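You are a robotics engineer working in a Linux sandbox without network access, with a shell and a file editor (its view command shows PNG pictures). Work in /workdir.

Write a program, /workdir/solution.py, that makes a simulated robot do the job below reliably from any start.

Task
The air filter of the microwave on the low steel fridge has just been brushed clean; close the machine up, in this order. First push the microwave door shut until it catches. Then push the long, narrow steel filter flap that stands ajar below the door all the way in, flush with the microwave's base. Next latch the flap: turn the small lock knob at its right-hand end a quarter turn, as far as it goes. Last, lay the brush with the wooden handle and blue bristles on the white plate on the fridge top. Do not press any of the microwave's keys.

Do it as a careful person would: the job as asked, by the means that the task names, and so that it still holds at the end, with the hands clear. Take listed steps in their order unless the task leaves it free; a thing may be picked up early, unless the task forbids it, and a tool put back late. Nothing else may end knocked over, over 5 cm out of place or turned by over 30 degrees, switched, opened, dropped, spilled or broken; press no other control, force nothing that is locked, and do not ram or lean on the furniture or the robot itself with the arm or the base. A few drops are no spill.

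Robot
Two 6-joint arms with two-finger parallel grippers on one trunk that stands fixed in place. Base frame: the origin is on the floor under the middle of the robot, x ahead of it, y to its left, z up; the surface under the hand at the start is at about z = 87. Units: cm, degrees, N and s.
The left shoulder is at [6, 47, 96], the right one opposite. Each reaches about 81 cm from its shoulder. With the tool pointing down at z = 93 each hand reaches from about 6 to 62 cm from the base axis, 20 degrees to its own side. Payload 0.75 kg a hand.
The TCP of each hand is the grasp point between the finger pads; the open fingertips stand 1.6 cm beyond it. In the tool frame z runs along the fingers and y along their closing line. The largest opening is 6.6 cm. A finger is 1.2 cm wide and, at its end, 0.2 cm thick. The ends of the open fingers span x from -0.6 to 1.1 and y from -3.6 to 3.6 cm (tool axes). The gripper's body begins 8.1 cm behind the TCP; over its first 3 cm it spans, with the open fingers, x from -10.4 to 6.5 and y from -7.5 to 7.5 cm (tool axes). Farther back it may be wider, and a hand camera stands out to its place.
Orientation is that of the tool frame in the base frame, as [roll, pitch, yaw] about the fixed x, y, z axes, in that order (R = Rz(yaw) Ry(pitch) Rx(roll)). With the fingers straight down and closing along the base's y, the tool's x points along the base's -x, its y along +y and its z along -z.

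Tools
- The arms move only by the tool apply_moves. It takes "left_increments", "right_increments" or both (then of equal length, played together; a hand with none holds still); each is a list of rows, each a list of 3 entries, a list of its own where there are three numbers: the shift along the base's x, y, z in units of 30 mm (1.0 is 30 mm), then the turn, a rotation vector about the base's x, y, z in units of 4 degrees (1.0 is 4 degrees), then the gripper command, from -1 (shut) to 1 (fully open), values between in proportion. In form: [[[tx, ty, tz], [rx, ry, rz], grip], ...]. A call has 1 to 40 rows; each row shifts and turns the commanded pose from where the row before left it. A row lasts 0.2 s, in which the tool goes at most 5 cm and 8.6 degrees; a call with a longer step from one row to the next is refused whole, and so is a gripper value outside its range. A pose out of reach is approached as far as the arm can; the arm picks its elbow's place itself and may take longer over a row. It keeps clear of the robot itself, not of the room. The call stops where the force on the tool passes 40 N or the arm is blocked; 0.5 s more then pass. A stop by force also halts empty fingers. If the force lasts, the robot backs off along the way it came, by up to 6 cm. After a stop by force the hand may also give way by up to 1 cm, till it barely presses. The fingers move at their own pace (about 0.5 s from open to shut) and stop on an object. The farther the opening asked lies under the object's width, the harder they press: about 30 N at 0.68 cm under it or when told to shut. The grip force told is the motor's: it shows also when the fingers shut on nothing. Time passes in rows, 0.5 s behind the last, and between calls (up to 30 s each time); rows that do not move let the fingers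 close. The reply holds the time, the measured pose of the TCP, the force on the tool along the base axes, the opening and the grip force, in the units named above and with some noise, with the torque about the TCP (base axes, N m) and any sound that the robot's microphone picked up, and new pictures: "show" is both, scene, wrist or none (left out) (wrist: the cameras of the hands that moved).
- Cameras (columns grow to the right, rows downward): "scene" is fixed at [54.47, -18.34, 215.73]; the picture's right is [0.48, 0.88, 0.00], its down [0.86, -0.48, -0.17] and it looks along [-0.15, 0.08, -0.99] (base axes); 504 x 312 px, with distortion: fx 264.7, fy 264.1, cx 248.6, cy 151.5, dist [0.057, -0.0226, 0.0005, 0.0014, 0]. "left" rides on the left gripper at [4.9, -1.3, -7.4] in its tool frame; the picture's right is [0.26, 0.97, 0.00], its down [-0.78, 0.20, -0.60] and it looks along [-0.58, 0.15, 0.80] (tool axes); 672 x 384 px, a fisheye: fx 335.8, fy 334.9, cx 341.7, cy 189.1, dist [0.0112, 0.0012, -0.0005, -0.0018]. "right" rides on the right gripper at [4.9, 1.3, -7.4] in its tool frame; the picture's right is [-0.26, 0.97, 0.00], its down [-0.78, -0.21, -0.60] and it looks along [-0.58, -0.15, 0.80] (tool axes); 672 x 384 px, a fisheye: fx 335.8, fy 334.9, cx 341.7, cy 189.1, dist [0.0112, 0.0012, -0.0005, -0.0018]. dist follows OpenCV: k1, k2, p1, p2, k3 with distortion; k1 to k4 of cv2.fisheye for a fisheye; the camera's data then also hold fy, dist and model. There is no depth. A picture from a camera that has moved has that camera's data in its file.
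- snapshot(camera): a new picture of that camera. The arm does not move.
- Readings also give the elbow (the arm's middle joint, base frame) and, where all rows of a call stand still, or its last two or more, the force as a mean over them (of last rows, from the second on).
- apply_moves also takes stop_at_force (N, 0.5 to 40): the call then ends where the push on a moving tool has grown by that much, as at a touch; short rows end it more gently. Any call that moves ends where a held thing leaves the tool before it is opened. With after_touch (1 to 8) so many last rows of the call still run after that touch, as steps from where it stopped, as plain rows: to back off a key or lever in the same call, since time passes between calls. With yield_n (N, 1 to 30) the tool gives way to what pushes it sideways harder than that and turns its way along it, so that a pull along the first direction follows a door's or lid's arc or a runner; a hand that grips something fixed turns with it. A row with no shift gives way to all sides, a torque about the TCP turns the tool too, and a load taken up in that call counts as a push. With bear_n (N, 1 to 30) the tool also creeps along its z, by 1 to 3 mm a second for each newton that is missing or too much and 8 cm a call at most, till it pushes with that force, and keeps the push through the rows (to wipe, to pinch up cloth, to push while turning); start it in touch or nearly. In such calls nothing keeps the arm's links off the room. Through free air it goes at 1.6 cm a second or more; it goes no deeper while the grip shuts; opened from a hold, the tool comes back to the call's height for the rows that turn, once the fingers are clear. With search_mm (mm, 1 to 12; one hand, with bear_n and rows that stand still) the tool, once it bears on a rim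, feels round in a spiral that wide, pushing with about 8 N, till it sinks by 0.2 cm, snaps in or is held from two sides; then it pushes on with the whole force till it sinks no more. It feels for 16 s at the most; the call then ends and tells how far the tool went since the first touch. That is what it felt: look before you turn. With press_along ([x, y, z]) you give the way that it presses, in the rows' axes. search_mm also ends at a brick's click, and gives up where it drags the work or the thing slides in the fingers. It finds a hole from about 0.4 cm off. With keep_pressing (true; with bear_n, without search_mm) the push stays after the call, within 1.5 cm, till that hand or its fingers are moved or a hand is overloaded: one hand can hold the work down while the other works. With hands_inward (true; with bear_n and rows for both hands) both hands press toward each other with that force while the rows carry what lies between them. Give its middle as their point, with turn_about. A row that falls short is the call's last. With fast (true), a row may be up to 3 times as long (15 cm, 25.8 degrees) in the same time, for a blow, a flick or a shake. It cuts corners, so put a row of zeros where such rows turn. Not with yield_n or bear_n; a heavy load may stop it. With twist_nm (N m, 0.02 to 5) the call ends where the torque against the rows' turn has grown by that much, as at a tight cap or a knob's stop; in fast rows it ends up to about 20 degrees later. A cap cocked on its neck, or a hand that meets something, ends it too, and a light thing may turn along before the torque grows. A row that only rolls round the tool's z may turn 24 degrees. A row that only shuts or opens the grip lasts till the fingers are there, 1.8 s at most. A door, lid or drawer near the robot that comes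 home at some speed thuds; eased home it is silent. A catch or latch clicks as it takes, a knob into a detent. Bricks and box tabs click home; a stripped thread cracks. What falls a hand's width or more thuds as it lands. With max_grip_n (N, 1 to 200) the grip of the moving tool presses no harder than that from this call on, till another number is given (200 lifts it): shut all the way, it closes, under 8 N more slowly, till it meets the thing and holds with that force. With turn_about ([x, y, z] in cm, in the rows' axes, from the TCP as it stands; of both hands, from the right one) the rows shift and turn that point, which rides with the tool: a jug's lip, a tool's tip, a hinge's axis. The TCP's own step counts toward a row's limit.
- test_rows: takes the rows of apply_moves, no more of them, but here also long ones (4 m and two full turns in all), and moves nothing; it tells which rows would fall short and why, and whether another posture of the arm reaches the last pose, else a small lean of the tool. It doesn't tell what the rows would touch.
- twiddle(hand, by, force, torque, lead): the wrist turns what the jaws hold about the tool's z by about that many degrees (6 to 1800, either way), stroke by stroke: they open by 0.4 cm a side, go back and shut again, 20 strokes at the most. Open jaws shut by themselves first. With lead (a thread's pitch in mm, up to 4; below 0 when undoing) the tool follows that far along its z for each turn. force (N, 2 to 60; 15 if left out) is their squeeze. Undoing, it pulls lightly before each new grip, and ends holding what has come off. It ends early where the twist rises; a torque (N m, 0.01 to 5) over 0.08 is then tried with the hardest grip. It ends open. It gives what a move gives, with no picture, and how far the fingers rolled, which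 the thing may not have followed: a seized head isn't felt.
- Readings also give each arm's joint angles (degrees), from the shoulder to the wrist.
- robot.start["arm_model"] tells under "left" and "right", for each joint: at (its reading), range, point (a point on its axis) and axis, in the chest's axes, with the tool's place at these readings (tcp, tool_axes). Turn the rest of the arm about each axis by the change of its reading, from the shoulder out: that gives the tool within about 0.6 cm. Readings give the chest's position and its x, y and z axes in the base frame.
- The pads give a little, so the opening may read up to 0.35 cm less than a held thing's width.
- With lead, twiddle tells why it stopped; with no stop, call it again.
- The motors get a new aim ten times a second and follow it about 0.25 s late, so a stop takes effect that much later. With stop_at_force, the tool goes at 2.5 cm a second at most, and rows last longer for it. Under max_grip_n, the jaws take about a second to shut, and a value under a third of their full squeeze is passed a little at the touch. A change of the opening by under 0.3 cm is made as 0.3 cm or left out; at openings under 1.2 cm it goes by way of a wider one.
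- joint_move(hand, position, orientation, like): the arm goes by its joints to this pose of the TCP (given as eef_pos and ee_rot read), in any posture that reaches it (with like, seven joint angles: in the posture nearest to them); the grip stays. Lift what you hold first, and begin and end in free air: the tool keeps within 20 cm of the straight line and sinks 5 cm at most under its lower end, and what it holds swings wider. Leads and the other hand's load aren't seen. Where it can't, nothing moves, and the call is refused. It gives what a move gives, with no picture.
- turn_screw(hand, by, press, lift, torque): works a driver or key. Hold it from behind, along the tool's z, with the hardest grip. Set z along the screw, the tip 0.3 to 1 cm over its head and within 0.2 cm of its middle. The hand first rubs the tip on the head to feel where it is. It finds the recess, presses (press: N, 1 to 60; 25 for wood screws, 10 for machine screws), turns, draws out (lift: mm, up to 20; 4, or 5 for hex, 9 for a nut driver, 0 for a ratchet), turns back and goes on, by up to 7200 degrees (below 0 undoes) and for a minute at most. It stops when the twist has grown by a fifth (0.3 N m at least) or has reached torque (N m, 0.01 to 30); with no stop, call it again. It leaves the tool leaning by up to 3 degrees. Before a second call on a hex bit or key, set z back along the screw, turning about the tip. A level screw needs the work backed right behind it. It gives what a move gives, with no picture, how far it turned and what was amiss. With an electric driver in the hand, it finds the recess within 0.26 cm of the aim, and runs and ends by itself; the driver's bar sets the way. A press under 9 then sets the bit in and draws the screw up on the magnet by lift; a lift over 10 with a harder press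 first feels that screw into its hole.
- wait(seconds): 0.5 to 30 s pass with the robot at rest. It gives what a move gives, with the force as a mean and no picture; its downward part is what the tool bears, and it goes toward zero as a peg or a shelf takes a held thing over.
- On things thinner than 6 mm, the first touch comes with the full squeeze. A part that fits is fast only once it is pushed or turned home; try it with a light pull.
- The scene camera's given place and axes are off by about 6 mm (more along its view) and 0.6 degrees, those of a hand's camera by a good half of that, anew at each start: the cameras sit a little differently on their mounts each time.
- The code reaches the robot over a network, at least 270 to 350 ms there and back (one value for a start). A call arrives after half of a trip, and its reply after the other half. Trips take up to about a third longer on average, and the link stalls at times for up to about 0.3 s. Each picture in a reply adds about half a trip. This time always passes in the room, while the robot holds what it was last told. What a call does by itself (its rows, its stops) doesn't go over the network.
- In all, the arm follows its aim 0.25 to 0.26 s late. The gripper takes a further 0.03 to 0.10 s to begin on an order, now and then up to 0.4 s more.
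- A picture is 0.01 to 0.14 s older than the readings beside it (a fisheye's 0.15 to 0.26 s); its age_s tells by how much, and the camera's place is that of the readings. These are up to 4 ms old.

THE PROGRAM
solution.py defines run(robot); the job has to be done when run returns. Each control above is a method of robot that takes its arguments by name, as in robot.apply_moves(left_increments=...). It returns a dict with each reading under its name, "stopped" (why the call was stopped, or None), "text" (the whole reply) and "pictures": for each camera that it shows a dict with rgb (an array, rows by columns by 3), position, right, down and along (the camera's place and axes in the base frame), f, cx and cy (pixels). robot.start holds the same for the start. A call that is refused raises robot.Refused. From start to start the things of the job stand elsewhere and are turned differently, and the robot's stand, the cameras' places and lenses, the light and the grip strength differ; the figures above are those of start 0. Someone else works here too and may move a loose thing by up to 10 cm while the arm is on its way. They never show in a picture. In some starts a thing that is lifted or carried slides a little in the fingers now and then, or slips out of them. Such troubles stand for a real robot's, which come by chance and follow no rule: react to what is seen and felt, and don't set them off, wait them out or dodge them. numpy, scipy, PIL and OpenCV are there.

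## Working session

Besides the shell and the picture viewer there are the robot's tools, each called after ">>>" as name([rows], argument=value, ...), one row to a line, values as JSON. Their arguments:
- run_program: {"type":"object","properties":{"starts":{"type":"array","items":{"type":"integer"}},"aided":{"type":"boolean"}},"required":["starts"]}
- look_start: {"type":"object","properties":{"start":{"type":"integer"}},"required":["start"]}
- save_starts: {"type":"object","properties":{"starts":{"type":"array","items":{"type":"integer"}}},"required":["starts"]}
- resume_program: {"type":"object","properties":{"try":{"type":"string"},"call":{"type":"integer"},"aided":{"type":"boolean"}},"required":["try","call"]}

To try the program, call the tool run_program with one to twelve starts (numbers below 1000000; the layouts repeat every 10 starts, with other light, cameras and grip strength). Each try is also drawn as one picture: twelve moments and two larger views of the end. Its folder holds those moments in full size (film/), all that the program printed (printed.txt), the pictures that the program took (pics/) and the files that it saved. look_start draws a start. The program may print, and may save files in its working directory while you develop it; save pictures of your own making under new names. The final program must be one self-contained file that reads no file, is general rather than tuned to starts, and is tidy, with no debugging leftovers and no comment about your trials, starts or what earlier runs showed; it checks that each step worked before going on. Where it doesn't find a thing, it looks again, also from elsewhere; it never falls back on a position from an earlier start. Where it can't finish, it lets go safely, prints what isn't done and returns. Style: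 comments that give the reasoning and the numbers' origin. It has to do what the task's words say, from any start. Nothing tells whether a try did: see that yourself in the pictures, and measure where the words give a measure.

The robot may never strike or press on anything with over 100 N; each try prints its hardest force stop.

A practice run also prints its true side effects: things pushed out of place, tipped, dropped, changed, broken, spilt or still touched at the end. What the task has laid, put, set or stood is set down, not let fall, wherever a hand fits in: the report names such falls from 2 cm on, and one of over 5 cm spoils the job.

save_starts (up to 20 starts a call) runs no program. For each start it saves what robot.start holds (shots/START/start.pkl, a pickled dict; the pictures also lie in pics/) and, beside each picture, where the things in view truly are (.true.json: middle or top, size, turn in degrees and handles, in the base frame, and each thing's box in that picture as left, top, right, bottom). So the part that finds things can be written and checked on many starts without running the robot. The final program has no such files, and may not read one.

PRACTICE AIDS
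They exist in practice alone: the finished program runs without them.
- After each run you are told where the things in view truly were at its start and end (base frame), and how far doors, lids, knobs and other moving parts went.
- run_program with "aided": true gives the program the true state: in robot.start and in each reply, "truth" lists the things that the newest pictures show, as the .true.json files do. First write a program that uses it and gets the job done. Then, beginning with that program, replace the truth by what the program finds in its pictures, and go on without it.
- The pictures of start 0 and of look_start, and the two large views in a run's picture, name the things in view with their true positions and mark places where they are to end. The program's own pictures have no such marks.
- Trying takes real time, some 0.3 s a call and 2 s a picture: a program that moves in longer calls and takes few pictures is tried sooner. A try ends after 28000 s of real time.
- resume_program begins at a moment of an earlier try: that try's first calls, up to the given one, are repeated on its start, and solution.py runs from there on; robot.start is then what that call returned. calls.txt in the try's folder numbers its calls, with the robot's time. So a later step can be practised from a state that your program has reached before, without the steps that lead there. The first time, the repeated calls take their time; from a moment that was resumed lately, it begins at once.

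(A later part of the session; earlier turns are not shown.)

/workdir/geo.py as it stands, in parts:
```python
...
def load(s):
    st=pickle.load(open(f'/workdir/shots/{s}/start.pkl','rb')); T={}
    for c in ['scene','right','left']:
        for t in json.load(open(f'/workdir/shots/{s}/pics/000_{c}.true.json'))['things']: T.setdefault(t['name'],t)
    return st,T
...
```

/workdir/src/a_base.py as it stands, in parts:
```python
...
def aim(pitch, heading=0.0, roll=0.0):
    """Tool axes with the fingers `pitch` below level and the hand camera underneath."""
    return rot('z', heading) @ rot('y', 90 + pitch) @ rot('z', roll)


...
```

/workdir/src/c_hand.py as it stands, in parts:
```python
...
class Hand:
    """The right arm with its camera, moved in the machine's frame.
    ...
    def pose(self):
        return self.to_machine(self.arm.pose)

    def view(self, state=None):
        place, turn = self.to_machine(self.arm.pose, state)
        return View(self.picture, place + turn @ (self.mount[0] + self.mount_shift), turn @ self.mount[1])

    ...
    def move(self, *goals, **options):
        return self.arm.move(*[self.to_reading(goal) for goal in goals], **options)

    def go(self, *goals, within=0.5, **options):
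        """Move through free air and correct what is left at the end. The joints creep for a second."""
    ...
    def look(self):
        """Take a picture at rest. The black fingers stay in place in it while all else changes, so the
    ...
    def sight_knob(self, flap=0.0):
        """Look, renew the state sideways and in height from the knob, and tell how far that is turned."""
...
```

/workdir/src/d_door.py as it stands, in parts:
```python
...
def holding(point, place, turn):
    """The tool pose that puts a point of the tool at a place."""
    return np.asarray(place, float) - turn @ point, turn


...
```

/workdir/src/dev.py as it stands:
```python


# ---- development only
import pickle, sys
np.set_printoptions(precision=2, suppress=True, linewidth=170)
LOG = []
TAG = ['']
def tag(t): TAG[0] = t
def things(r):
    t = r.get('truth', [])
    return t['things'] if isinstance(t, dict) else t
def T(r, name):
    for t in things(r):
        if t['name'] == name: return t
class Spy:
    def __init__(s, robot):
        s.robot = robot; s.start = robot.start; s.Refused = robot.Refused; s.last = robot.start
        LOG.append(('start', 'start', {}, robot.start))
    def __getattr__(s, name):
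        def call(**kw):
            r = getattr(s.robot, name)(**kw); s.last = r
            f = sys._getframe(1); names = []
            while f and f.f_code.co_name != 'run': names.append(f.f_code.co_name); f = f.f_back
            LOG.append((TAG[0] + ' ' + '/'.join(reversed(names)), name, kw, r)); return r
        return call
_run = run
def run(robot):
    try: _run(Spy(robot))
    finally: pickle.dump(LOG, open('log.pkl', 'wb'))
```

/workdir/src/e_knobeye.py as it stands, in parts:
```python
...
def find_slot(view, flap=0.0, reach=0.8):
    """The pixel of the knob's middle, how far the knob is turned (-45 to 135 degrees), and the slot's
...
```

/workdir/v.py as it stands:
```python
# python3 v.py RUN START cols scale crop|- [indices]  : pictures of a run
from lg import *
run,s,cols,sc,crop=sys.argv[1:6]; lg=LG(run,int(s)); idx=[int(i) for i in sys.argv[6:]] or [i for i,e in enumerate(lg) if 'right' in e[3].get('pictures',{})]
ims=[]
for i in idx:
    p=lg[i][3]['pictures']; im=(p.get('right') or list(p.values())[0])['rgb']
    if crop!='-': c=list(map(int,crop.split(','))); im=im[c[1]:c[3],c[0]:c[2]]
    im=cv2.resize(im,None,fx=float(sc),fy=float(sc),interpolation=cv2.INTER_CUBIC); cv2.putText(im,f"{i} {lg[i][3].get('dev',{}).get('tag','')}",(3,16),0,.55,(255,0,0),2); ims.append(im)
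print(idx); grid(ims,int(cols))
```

>>> run_program(starts=[1], aided=true)

```text
start 1: the program ran to its end; ended at 116 s after 74 calls; force stops 0; side effects: none; picture: runs/009_start1/film.png
truly, at the start (base frame, cm): microwave door middle [42.5, 20.7, 107.2], turned to 20.0 degrees (shut 0.0, open 105.0); air filter flap middle [44.8, 15.0, 88.6], turned to 15.0 degrees (shut 0.0, open 60.0); filter lock knob middle [37.8, -9.1, 88.7], turned to 90.0 degrees (shut 0.0, open 90.0); pastry brush middle [41.9, -25.0, 87.6], turned -55.0 degrees; side plate middle [65.2, -28.3, 88.0], turned 81.0 degrees; number two key middle [49.0, -9.7, 113.1], slid to -0.0 (shut 0.0, open 0.2); number four key middle [49.0, -9.7, 109.6], slid to -0.0 (shut 0.0, open 0.2); number six key middle [49.0, -9.7, 106.1], slid to -0.0 (shut 0.0, open 0.2); number eight key middle [49.0, -9.7, 102.5], slid to -0.0 (shut 0.0, open 0.2); number zero key middle [49.0, -9.7, 99.0], slid to -0.0 (shut 0.0, open 0.2); number nine key middle [49.0, -7.4, 99.0], slid to -0.0 (shut 0.0, open 0.2); ten more seconds key middle [49.0, -8.6, 96.2], slid to -0.0 (shut 0.0, open 0.2)
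truly, at the end (base frame, cm): microwave door middle [49.9, 19.4, 107.2], turned to 0.0 degrees (shut 0.0, open 105.0); air filter flap middle [51.6, 14.2, 88.6], turned to 0.0 degrees (shut 0.0, open 60.0); filter lock knob middle [51.1, -11.0, 88.7], turned to 82.8 degrees (shut 0.0, open 90.0); pastry brush middle [41.9, -25.0, 87.6], turned -55.0 degrees; side plate middle [65.2, -28.3, 88.0], turned 81.0 degrees; ten more seconds key middle [49.0, -8.6, 96.2], slid to -0.0 (shut 0.0, open 0.2); double portion key middle [49.0, -5.2, 96.2], slid to -0.0 (shut 0.0, open 0.2); number zero key middle [49.0, -9.7, 99.0], slid to -0.0 (shut 0.0, open 0.2); number nine key middle [49.0, -7.4, 99.0], slid to -0.0 (shut 0.0, open 0.2); start key middle [49.0, -5.2, 98.8], slid to -0.0 (shut 0.0, open 0.2); number eight key middle [49.0, -9.7, 102.5], slid to -0.0 (shut 0.0, open 0.2); number seven key middle [49.0, -7.4, 102.5], slid to -0.0 (shut 0.0, open 0.2); stop key middle [49.0, -5.2, 102.1], slid to -0.0 (shut 0.0, open 0.2); time key middle [49.0, -5.2, 104.9], slid to -0.0 (shut 0.0, open 0.2); number five key middle [49.0, -7.4, 106.1], slid to -0.0 (shut 0.0, open 0.2); wing dish middle [64.2, 18.4, 95.7], turned -90.0 degrees
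truly, parts that move: microwave door turns from 0 (shut) to 105 (open) degrees: 20 at the start, -0 to 20 on the way, 0 at the end; air filter flap turns from 0 (shut) to 60 (open) degrees: 15 at the start, -0 to 15 on the way, 0 at the end; filter lock knob turns from 0 (shut) to 90 (open) degrees: 90 at the start, 82.8 to 90 on the way, 82.8 at the end; number two key slides from 0 (shut) to 2 (open) mm: -0 at the start, -0 to -0 on the way, -0 at the end; number four key slides from 0 (shut) to 2 (open) mm: -0 at the start, -0 to -0 on the way, -0 at the end; number six key slides from 0 (shut) to 2 (open) mm: -0 at the start, -0 to -0 on the way, -0 at the end; number eight key slides from 0 (shut) to 2 (open) mm: -0 at the start, -0 to -0 on the way, -0 at the end; number zero key slides from 0 (shut) to 2 (open) mm: -0 at the start, -0 to -0 on the way, -0 at the end
16 pre True False [ 0.2  -0.44  0.03] F [1.7, 0.9, 3.2] 6.61  [15.0, 90.0]
19 8 True [-4.28  2.94  1.12] F [-6.5, -9.2, 4.3] 6.61  [8.3, 90.0]
21 3 0.025151705660201206 [ 0.08  2.57 -0.07] F [-7.0, -10.7, 4.0] 6.61  [3.0, 90.0]
25 out 0 -0.13915760169821953 [ 2.55  2.31 -0.36] F [-7.4, -10.0, 3.9] 6.61  [0.2, 90.0]
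27 out -0.3 -0.031207220661701177 [ 2.71  2.41 -0.39] F [-8.8, -9.2, 4.2] 6.61  [-0.0, 90.0]
29 out -0.6 0.07333957381589656 [ 2.7   2.65 -0.6 ] F [-14.3, -9.8, 3.6] 6.61  [-0.0, 90.0]
32 check True True [-3.97 -3.02  3.28] [ 57.04  15.6  117.43 -99.5   30.39 119.02] F [5.8, 10.1, -6.8] 6.61  [0.0, 90.0]
34 near 0.37636913397215666 [ 0.44 -1.87  0.45] F [-8.6, -8.4, 3.2] 6.61  [0.0, 90.0]
36 nearer -0.16965603765087947 [ 1.96 -1.21  0.43] F [-8.2, -8.3, 3.4] 6.61  [0.0, 90.0]
39 at 0.03900641789014068 [ 2.48 -1.23  0.29] [  50.59   26.75  106.05 -106.12   25.29  120.79] F [7.1, 9.3, -4.6] 6.61  [0.0, 90.0]
41 press [ 2.37 -0.81  0.31] F [5.4, 5.5, -3.3] 5.02  [0.0, 90.0]
43 stroke (array([308.34, 164.42]), np.float64(5.76790761570942), np.float32(0.7768211)) [ 1.92 -0.83 -0.23] F [2.6, 2.3, -3.0] 5.02  [0.2, 84.2]
46 back 5.896954894214442 [ 2.5  -1.32  0.34] F [4.4, 5.2, -4.4] 6.61  [0.1, 84.2]
48 press [ 2.4  -0.82  0.37] F [4.2, 3.2, -5.4] 5.0  [0.0, 84.1]
50 stroke (array([306.59, 159.47]), np.float64(6.44496940707494), np.float32(0.80824065)) [ 1.96 -0.87 -0.07] F [1.8, 2.9, -2.6] 5.0  [0.2, 83.6]
53 back 6.368617702147299 [ 2.5  -1.45  0.4 ] F [-0.4, 0.7, -4.8] 6.61  [0.1, 83.6]
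55 press [ 2.35 -0.77  0.51] F [4.3, 3.4, -2.5] 5.0  [-0.0, 83.8]
57 stroke (array([305.77, 158.39]), np.float64(6.313708741373026), np.float32(0.7850786)) [ 1.94 -0.89 -0.02] F [1.7, 1.2, -2.6] 5.0  [0.0, 83.7]
60 back 6.3262542997587135 [ 2.52 -1.31  0.63] F [4.7, 7.6, -3.9] 6.61  [0.0, 83.7]
62 press [ 2.27 -0.79  0.54] F [2.2, 1.5, -4.9] 5.0  [0.0, 83.7]
64 stroke (array([302.89, 153.36]), np.float64(7.25730615986455), np.float32(0.7803468)) [ 2.01 -0.85  0.17] F [-0.9, -2.8, -1.8] 5.0  [0.0, 82.8]
67 back 7.391625908783023 [ 2.57 -1.43  0.7 ] F [0.3, -0.6, -3.3] 6.61  [0.0, 82.8]
69 press [ 2.44 -0.84  0.72] F [0.3, 0.8, -3.2] 5.0  [0.0, 82.8]
71 stroke (array([301.78, 153.98]), np.float64(7.19609011522645), np.float32(0.76228935)) [ 1.88 -0.8   0.18] F [0.3, -3.0, -1.5] 5.0  [0.0, 82.8]
74 back 7.292387982566942 [ 2.45 -1.29  0.79] F [3.4, 4.9, -2.2] 6.61  [0.0, 82.8]
```

```bash
cd /workdir && cat runs/009_start1/printed.txt; python3 v.py 9 1 5 0.7 130,0,590,300
```

```text
16 pre True False [ 0.2  -0.44  0.03] F [1.7, 0.9, 3.2] 6.61  [15.0, 90.0]
19 8 True [-4.28  2.94  1.12] F [-6.5, -9.2, 4.3] 6.61  [8.3, 90.0]
21 3 0.025151705660201206 [ 0.08  2.57 -0.07] F [-7.0, -10.7, 4.0] 6.61  [3.0, 90.0]
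25 out 0 -0.13915760169821953 [ 2.55  2.31 -0.36] F [-7.4, -10.0, 3.9] 6.61  [0.2, 90.0]
27 out -0.3 -0.031207220661701177 [ 2.71  2.41 -0.39] F [-8.8, -9.2, 4.2] 6.61  [-0.0, 90.0]
29 out -0.6 0.07333957381589656 [ 2.7   2.65 -0.6 ] F [-14.3, -9.8, 3.6] 6.61  [-0.0, 90.0]
32 check True True [-3.97 -3.02  3.28] [ 57.04  15.6  117.43 -99.5   30.39 119.02] F [5.8, 10.1, -6.8] 6.61  [0.0, 90.0]
34 near 0.37636913397215666 [ 0.44 -1.87  0.45] F [-8.6, -8.4, 3.2] 6.61  [0.0, 90.0]
36 nearer -0.16965603765087947 [ 1.96 -1.21  0.43] F [-8.2, -8.3, 3.4] 6.61  [0.0, 90.0]
39 at 0.03900641789014068 [ 2.48 -1.23  0.29] [  50.59   26.75  106.05 -106.12   25.29  120.79] F [7.1, 9.3, -4.6] 6.61  [0.0, 90.0]
41 press [ 2.37 -0.81  0.31] F [5.4, 5.5, -3.3] 5.02  [0.0, 90.0]
43 stroke (array([308.34, 164.42]), np.float64(5.76790761570942), np.float32(0.7768211)) [ 1.92 -0.83 -0.23] F [2.6, 2.3, -3.0] 5.02  [0.2, 84.2]
46 back 5.896954894214442 [ 2.5  -1.32  0.34] F [4.4, 5.2, -4.4] 6.61  [0.1, 84.2]
48 press [ 2.4  -0.82  0.37] F [4.2, 3.2, -5.4] 5.0  [0.0, 84.1]
50 stroke (array([306.59, 159.47]), np.float64(6.44496940707494), np.float32(0.80824065)) [ 1.96 -0.87 -0.07] F [1.8, 2.9, -2.6] 5.0  [0.2, 83.6]
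53 back 6.368617702147299 [ 2.5  -1.45  0.4 ] F [-0.4, 0.7, -4.8] 6.61  [0.1, 83.6]
55 press [ 2.35 -0.77  0.51] F [4.3, 3.4, -2.5] 5.0  [-0.0, 83.8]
57 stroke (array([305.77, 158.39]), np.float64(6.313708741373026), np.float32(0.7850786)) [ 1.94 -0.89 -0.02] F [1.7, 1.2, -2.6] 5.0  [0.0, 83.7]
60 back 6.3262542997587135 [ 2.52 -1.31  0.63] F [4.7, 7.6, -3.9] 6.61  [0.0, 83.7]
62 press [ 2.27 -0.79  0.54] F [2.2, 1.5, -4.9] 5.0  [0.0, 83.7]
64 stroke (array([302.89, 153.36]), np.float64(7.25730615986455), np.float32(0.7803468)) [ 2.01 -0.85  0.17] F [-0.9, -2.8, -1.8] 5.0  [0.0, 82.8]
67 back 7.391625908783023 [ 2.57 -1.43  0.7 ] F [0.3, -0.6, -3.3] 6.61  [0.0, 82.8]
69 press [ 2.44 -0.84  0.72] F [0.3, 0.8, -3.2] 5.0  [0.0, 82.8]
71 stroke (array([301.78, 153.98]), np.float64(7.19609011522645), np.float32(0.76228935)) [ 1.88 -0.8   0.18] F [0.3, -3.0, -1.5] 5.0  [0.0, 82.8]
74 back 7.292387982566942 [ 2.45 -1.29  0.79] F [3.4, 4.9, -2.2] 6.61  [0.0, 82.8]
[0, 2, 5, 16, 19, 21, 25, 27, 29, 32, 34, 36, 39, 41, 43, 46, 48, 50, 53, 55, 57, 60, 62, 64, 67, 69, 71, 74]
```

View /workdir/pics/a.png

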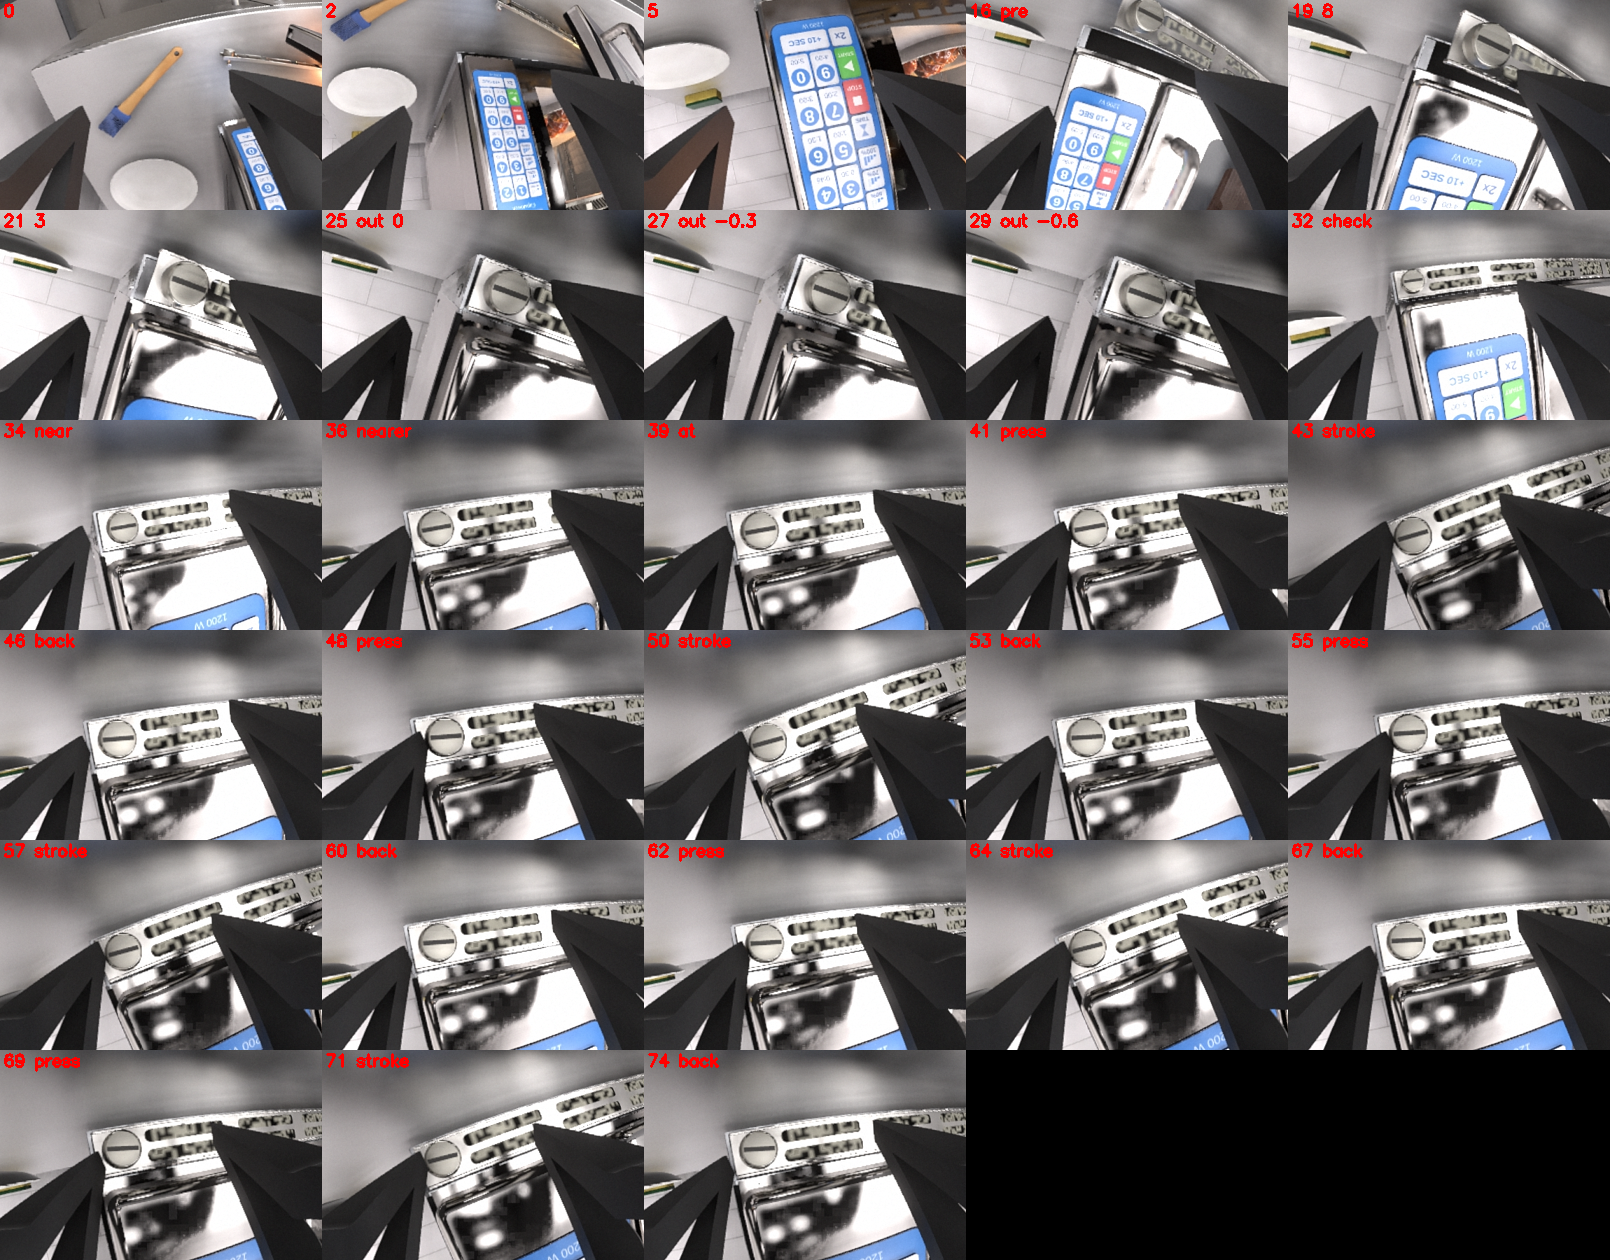

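```bash
cd /workdir/src && cat runs 2>/dev/null; sed -n 36,42p ../runs/009_start1/calls.txt; cat > resume.py <<'E'


def st(h,t,*more):
    r=h.arm.reply
    print(len(LOG)-1,t,*more,'F',r['right_force'],r['right_grip_width'],r.get('heard',''),r['stopped'] or '',[t['now'] for t in things(r) if 'now' in t and t['name'][-4:] in('flap','knob')])
    LOG[-1][3]['dev']=dict(state=h.state.copy(),shift=h.mount_shift.copy(),tag=t,cov=h.cov.copy())
def at(h,p): return h.pose[0]+h.pose[1]@p
def resumed(robot,path,i):
    lg=pickle.load(open(f'/workdir/runs/{path}/log.pkl','rb')); now=robot.start; robot.start=lg[0][3]; LOG[0]=lg[0]
    h=Hand(robot); h.arm.reply=now; d=[e[3]['dev'] for e in lg[:i+1] if 'dev' in e[3]][-1]
    h.state=d['state']; h.mount_shift=d['shift']; h.cov=d['cov']; h.fixed_at=h.arm.pose; return h
E
cat > x4.py <<'E'
def run(robot):
    h=resumed(robot,'009_start1',39); top=np.array([-.19,-3.3,1.6]); R=aim(31,20,0); P=lambda *p:holding(top,p,R)
    for press in(.4,.7,.7,1.0,1.0):
        h.go(P(2.2,-1.35,.35),within=.15); st(h,'at',h.sight_knob(),at(h,top))
        h.move(P(2.2,-.8+press,.35),P(2.2,-.8+press,-.1),P(2.2,-.6+press,-.6),step=.25,rest=3,touching=True); h.look(); st(h,'stroke %g'%press,find_slot(h.view()),at(h,top))
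        h.move(P(2.2,-1.4,-.6),step=.4,rest=1,touching=True); st(h,'off',h.sight_knob(),at(h,top))
E
cat a_base.py b_keys.py e_knobeye.py c_hand.py d_door.py resume.py x4.py dev.py > ../solution.py
```

```text
36 60.5 s apply_moves
37 62.1 s apply_moves
38 63.3 s apply_moves
39 64.4 s apply_moves
40 66.1 s apply_moves
41 67.2 s apply_moves
42 69.0 s apply_moves
```

>>> resume_program(try="009_start1", call=39, aided=true)

```text
start 1: the program ran to its end; ended at 129 s after 40 calls; force stops 1, the hardest at 40 N; side effects: none; picture: runs/010_start1/film.png
truly, at the start (base frame, cm): microwave door middle [42.5, 20.7, 107.2], turned to 20.0 degrees (shut 0.0, open 105.0); air filter flap middle [44.8, 15.0, 88.6], turned to 15.0 degrees (shut 0.0, open 60.0); filter lock knob middle [37.8, -9.1, 88.7], turned to 90.0 degrees (shut 0.0, open 90.0); pastry brush middle [41.9, -25.0, 87.6], turned -55.0 degrees; side plate middle [65.2, -28.3, 88.0], turned 81.0 degrees; number two key middle [49.0, -9.7, 113.1], slid to -0.0 (shut 0.0, open 0.2); number four key middle [49.0, -9.7, 109.6], slid to -0.0 (shut 0.0, open 0.2); number six key middle [49.0, -9.7, 106.1], slid to -0.0 (shut 0.0, open 0.2); number eight key middle [49.0, -9.7, 102.5], slid to -0.0 (shut 0.0, open 0.2); number zero key middle [49.0, -9.7, 99.0], slid to -0.0 (shut 0.0, open 0.2); number nine key middle [49.0, -7.4, 99.0], slid to -0.0 (shut 0.0, open 0.2); ten more seconds key middle [49.0, -8.6, 96.2], slid to -0.0 (shut 0.0, open 0.2)
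truly, at the end (base frame, cm): microwave door middle [49.9, 19.4, 107.2], turned to 0.0 degrees (shut 0.0, open 105.0); air filter flap middle [51.6, 14.2, 88.6], turned to 0.0 degrees (shut 0.0, open 60.0); filter lock knob middle [51.1, -11.0, 88.6], turned to -0.0 degrees (shut 0.0, open 90.0); pastry brush middle [41.9, -25.0, 87.6], turned -55.0 degrees; side plate middle [65.2, -28.3, 88.0], turned 81.0 degrees; ten more seconds key middle [49.0, -8.6, 96.2], slid to -0.0 (shut 0.0, open 0.2); double portion key middle [49.0, -5.2, 96.2], slid to -0.0 (shut 0.0, open 0.2); number zero key middle [49.0, -9.7, 99.0], slid to -0.0 (shut 0.0, open 0.2); number nine key middle [49.0, -7.4, 99.0], slid to -0.0 (shut 0.0, open 0.2); start key middle [49.0, -5.2, 98.8], slid to -0.0 (shut 0.0, open 0.2); number eight key middle [49.0, -9.7, 102.5], slid to -0.0 (shut 0.0, open 0.2); number seven key middle [49.0, -7.4, 102.5], slid to -0.0 (shut 0.0, open 0.2); stop key middle [49.0, -5.2, 102.1], slid to -0.0 (shut 0.0, open 0.2); time key middle [49.0, -5.2, 104.9], slid to -0.0 (shut 0.0, open 0.2); number five key middle [49.0, -7.4, 106.1], slid to -0.0 (shut 0.0, open 0.2); wing dish middle [64.3, 18.4, 95.7], turned -90.0 degrees
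truly, parts that move: microwave door turns from 0 (shut) to 105 (open) degrees: 20 at the start, -0 to 20 on the way, 0 at the end; air filter flap turns from 0 (shut) to 60 (open) degrees: 15 at the start, -0 to 15 on the way, 0 at the end; filter lock knob turns from 0 (shut) to 90 (open) degrees: 90 at the start, -0 to 90 on the way, -0 at the end; number two key slides from 0 (shut) to 2 (open) mm: -0 at the start, -0 to -0 on the way, -0 at the end; number four key slides from 0 (shut) to 2 (open) mm: -0 at the start, -0 to -0 on the way, -0 at the end; number six key slides from 0 (shut) to 2 (open) mm: -0 at the start, -0 to -0 on the way, -0 at the end; number eight key slides from 0 (shut) to 2 (open) mm: -0 at the start, -0 to -0 on the way, -0 at the end; number zero key slides from 0 (shut) to 2 (open) mm: -0 at the start, -0 to -0 on the way, -0 at the end
4 at -0.01711779969813365 [ 2.27 -1.26  0.28] F [-5.8, -5.3, 3.4] 6.61   [0.0, 90.0]
6 stroke 0.4 (array([286.82, 183.49]), np.float64(26.60961647581246), np.float32(0.8268175)) [ 2.48 -0.8  -0.52] F [-7.3, -11.6, 4.4] 6.61   [-0.0, 63.4]
8 off 27.71017738644717 [ 2.12 -1.44 -0.67] F [7.3, 11.6, -6.8] 6.61   [0.0, 62.5]
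11 at 27.55965033859506 [ 2.2  -1.39  0.42] F [1.3, 1.1, -7.3] 6.61   [0.0, 62.5]
13 stroke 0.7 (array([280.08, 153.82]), np.float64(32.4596083574375), np.float32(0.8251276)) [ 2.55 -0.79  0.42] F [-2.9, -0.5, 2.7] 6.61   [-0.0, 57.7]
15 off 32.91456791869435 [ 2.11 -1.36 -0.64] F [8.1, 11.1, -5.6] 6.61   [0.0, 57.4]
19 at 32.740691318136136 [ 2.16 -1.52  0.35] F [7.6, 7.5, -7.3] 6.61   [0.0, 57.4]
21 stroke 0.7 (array([285.88, 185.97]), np.float64(47.57430543977816), np.float32(0.8005375)) [ 2.5  -0.74 -0.63] F [-11.6, -15.2, 6.5] 6.61   [-0.0, 41.8]
23 off 51.060537075218896 [ 2.15 -1.26 -0.69] F [8.1, 11.2, -7.6] 6.61   [0.0, 39.2]
29 at 50.822620142979616 [ 2.2  -1.37  0.26] F [5.4, 7.0, -6.6] 6.61   [0.0, 39.2]
31 stroke 1 (array([284.5 , 191.42]), np.float64(75.31388668701307), np.float32(0.8103829)) [ 2.48 -0.67 -0.76] F [-16.0, -21.8, 7.9] 6.61   [-0.0, 15.0]
33 off 74.34827818267121 [ 2.11 -1.44 -0.66] F [7.0, 11.8, -7.2] 6.61   [0.0, 15.5]
36 at 74.4756969050227 [ 2.2  -1.31  0.49] F [2.6, 0.0, -7.9] 6.61   [0.0, 15.5]
38 stroke 1 (array([285.69, 181.31]), np.float64(89.79267961263945), np.float32(0.79004085)) [ 2.5  -0.77 -0.47] F [-19.2, -20.9, 10.5] 6.61   [-0.0, -0.0]
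40 off 89.70661324943259 [ 2.03 -1.36 -0.56] F [7.9, 10.5, -7.7] 6.61   [0.0, -0.0]
```

```bash
cd /workdir; ls; ls src runs; cat src/a_base.py
```

```text
cal1.py
cams.pkl
e1.py
e2.py
e3.py
e4.py
e5.py
geo.py
jo.py
kin.py
kp.py
lg.py
lib0.py
lv.py
mont.py
mount.py
pics
pnp7.pkl
rect.py
runs
shots
solution.py
src
start0
summ.py
t.py
t_ba.py
t_k.py
t_mount.py
t_pnp.py
t_route.py
v.py
runs:
002_start5
003_start1
004_start5
005_start15
006_start15
007_start0
007_start3
007_start6
008_start5
008_start9
009_start1
010_start1

src:
a_base.py
b_keys.py
c_hand.py
d_door.py
dev.py
e_knobeye.py
resume.py
x1.py
x2.py
x3.py
x4.py
import cv2
import numpy as np
from scipy.ndimage import map_coordinates
from scipy.optimize import least_squares
from scipy.spatial.transform import Rotation


class GiveUp(Exception):
    """A step cannot be done; the text tells why."""


# ---------------------------------------------------------------- geometry

def rot(axis, degrees):
    return Rotation.from_euler(axis, degrees, degrees=True).as_matrix()


def from_rotvec(degrees):
    return Rotation.from_rotvec(degrees, degrees=True).as_matrix()


def to_rotvec(matrix):
    return Rotation.from_matrix(matrix).as_rotvec(degrees=True)


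def aim(pitch, heading=0.0, roll=0.0):
    """Tool axes with the fingers `pitch` below level and the hand camera underneath."""
    return rot('z', heading) @ rot('y', 90 + pitch) @ rot('z', roll)


def between(a, b, step, turn):
    """Poses on the straight way from pose a (left out) to pose b, `step` cm or `turn` degrees apart."""
    shift, swing = b[0] - a[0], to_rotvec(b[1] @ a[1].T)
    n = int(np.ceil(max(np.linalg.norm(shift) / step, np.linalg.norm(swing) / turn, 1e-6)))
    return [(a[0] + shift * k / n, from_rotvec(swing * k / n) @ a[1]) for k in range(1, n + 1)]


class View:
    """A picture, its lens, and the camera's place and axes (columns: right, down, along)."""

    def __init__(self, picture, place=None, axes=None):
        self.picture = picture
        self.rgb = np.asarray(picture['rgb'])
        self.place = np.array(picture['position'], float) if place is None else place
        self.axes = np.array([picture[k] for k in ('right', 'down', 'along')], float).T if axes is None else axes
        self.focal = np.array([picture['f'], picture.get('fy', picture['f'])])
        self.centre = np.array([picture['cx'], picture['cy']])
        self.dist = np.array(picture.get('dist', [0.0] * 5), float)
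        self.fisheye = picture.get('model') == 'fisheye'

    def stretch(self, angle):
        return 1 + sum(k * angle ** (2 * n + 2) for n, k in enumerate(self.dist))

    def project(self, points):
        x, y, z = np.moveaxis((np.asarray(points, float) - self.place) @ self.axes, -1, 0)
        if self.fisheye:
            r = np.hypot(x, y) + 1e-9
            angle = np.arctan2(r, z)
            flat = [c / r * angle * self.stretch(angle) for c in (x, y)]
        else:
            k1, k2, p1, p2, k3 = self.dist
            x, y = x / z, y / z
            r2 = x * x + y * y
            k = 1 + k1 * r2 + k2 * r2 ** 2 + k3 * r2 ** 3
            flat = [x * k + 2 * p1 * x * y + p2 * (r2 + 2 * x * x), y * k + p1 * (r2 + 2 * y * y) + 2 * p2 * x * y]
        return np.stack(flat, -1) * self.focal + self.centre

    def rays(self, pixels):
        flat = (np.atleast_2d(np.asarray(pixels, float)) - self.centre) / self.focal
        if self.fisheye:
            angle = r = np.linalg.norm(flat, axis=1) + 1e-9
            for _ in range(6):
                angle = r / self.stretch(angle)
            rays = np.c_[flat * (np.sin(angle) / r)[:, None], np.cos(angle)]
        else:
            rays = np.c_[cv2.undistortPoints(flat[:, None], np.eye(3), self.dist)[:, 0], np.ones(len(flat))]
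        return rays / np.linalg.norm(rays, axis=1)[:, None] @ self.axes.T

    def on_level(self, pixels, z):
        rays = self.rays(pixels)
        return self.place + rays * ((z - self.place[2]) / rays[:, 2])[:, None]

    def sample(self, points, image=None):
        """What the picture shows at a two-dimensional array of points; black outside its frame."""
        pixels = self.project(points).astype(np.float32)
        image = self.rgb if image is None else image
        return cv2.remap(image.astype(np.float32), pixels[..., 0], pixels[..., 1], cv2.INTER_LINEAR)


# ---------------------------------------------------------------- arms

class Arm:
    """One arm, moved in the coordinates of its own readings.

    Friction gives each joint play: it stands still until its command is PLAY ahead of it. Taking
    that up at every reversal brings the tool to a millimetre or two of its goal, not a centimetre.
    """

    JOINTS = [0, 1, 3, 4, 5, 6]  # entry 2 of the readings is no joint
    # Degrees, from the shoulder out; a little under what the joints show, so that corrections converge.
    PLAY = np.array([0.15, 0.9, 0.42, 0.15, 0.25, 0.15])

    def __init__(self, robot, side):
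        self.robot, self.side, self.reply = robot, side, robot.start
        model = robot.start['arm_model'][side]
        chest, chest_axes = np.array(robot.start['chest position']), np.array(robot.start['chest axes']).T
        self.zero, self.range, points, axes = (np.array(model[k], float)[self.JOINTS]
                                               for k in ('at', 'range', 'point', 'axis'))
        self.points = chest + points @ chest_axes.T
        self.axes = axes / np.linalg.norm(axes, axis=1)[:, None] @ chest_axes.T
        self.tool = (chest + chest_axes @ model['tcp'],
                     from_rotvec(to_rotvec(chest_axes @ np.array(model['tool_axes']).T)))
        self.opening = 6.6
        self.lead = np.zeros(6)  # how far each joint's command is ahead of the joint
        self.heard = ''

    def read(self, name):
        return np.array(self.reply[f'{self.side}_{name}'], float)

    @property
    def pose(self):
        return self.read('eef_pos'), rot('xyz', self.read('ee_rot'))

    @property
    def joints(self):
        """The angles that fit the pose: finer than the joint readings, which are rounded to 0.1 degrees."""
        return self.solve(self.pose, self.read('joint angles')[self.JOINTS])[0]

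    def chain(self, joints):
        """The tool's pose, and each joint's point and axis, at these angles."""
        turn, shift, points, axes = np.eye(3), np.zeros(3), [], []
        for point, axis, angle in zip(self.points, self.axes, joints - self.zero):
            points.append(turn @ point + shift)
            axes.append(turn @ axis)
            turn = turn @ from_rotvec(axis * angle)
            shift = points[-1] - turn @ point
        return (turn @ self.tool[0] + shift, turn @ self.tool[1]), np.array(points), np.array(axes)

    def solve(self, pose, near):
        """Joint angles for a pose by damped Newton steps, and whether they reach it."""
        joints = near
        for _ in range(30):
            (place, turn), points, axes = self.chain(joints)
            miss = np.r_[pose[0] - place, 0.3 * to_rotvec(pose[1] @ turn.T)]
            if np.linalg.norm(miss) < 0.002:
                break
            slope = np.c_[np.radians(np.cross(axes, place - points)), 0.3 * axes].T
            step = np.linalg.solve(slope.T @ slope + 1e-4 * np.eye(6), slope.T @ miss)
            joints = np.clip(joints + step / max(1, np.abs(step).max() / 15), *(self.range + [3, -3]).T)
        return joints, np.linalg.norm(miss) < 0.05

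    def route(self, goals, step=3.0):
        """Joint angles along straight lines through the poses, or None where the arm should not go."""
        last, route = self.pose, [self.joints]
        for goal in goals:
            for pose in between(last, goal, step, 7.0):
                joints, reached = self.solve(pose, route[-1])
                # The side wall is close to the right shoulder, so that elbow swings out 7 cm at most.
                # With the wrist nearly straight, small moves would make its joints spin.
                near_wall = self.side == 'right' and self.chain(joints)[1][2, 1] < self.points[1, 1] - 7
                if not reached or near_wall or joints[4] < 12:
                    return None
                route.append(joints)
            last = goal
        return route

    def move(self, *goals, opening=None, step=3.0, rest=0, touching=False, **options):
        """Go through the poses, `step` cm a row, then stand for `rest` rows; tell if nothing stopped it."""
        route = self.route(goals, step)
        if route is None:
            raise GiveUp(f'the {self.side} arm cannot get to {np.round(goals[-1][0])}')
        joints, lead = route[0], self.lead
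        path = [self.chain(joints + lead)[0]]
        for ahead in route[1:]:
            moving = np.abs(ahead - joints) > 0.04
            lead = np.where(moving, np.sign(ahead - joints) * self.PLAY, lead if touching else np.clip(lead, -self.PLAY, self.PLAY))
            joints = np.where(moving, ahead, joints)
            path += between(path[-1], self.chain(joints + lead)[0], 4.5, 8.0)
        self.opening = self.opening if opening is None else opening
        grip = float(np.clip(self.opening / 3.3 - 1, -1, 1))
        rows = [[((b[0] - a[0]) / 3).tolist(), (to_rotvec(b[1] @ a[1].T) / 4).tolist(), grip]
                for a, b in zip(path, path[1:] + path[-1:] * rest)]
        for k in range(0, len(rows), 40):
            self.reply = self.robot.apply_moves(**{f'{self.side}_increments': rows[k:k + 40]}, **options)
            self.heard += str(self.reply.get('heard', ''))
            if self.reply['stopped']:
                self.lead = np.zeros(6)  # a stop makes the measured pose the commanded one
                return False
        # In free air a joint that was moved rests at the edge of its play; against a thing it falls behind.
        self.lead = lead + joints - self.joints
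        if not touching:
            moved = np.abs(self.joints - route[0]) > 0.15
            self.lead = np.where(moved & (np.abs(joints - route[0]) > 0.04), lead, np.clip(self.lead, -self.PLAY, self.PLAY))
        return True
```

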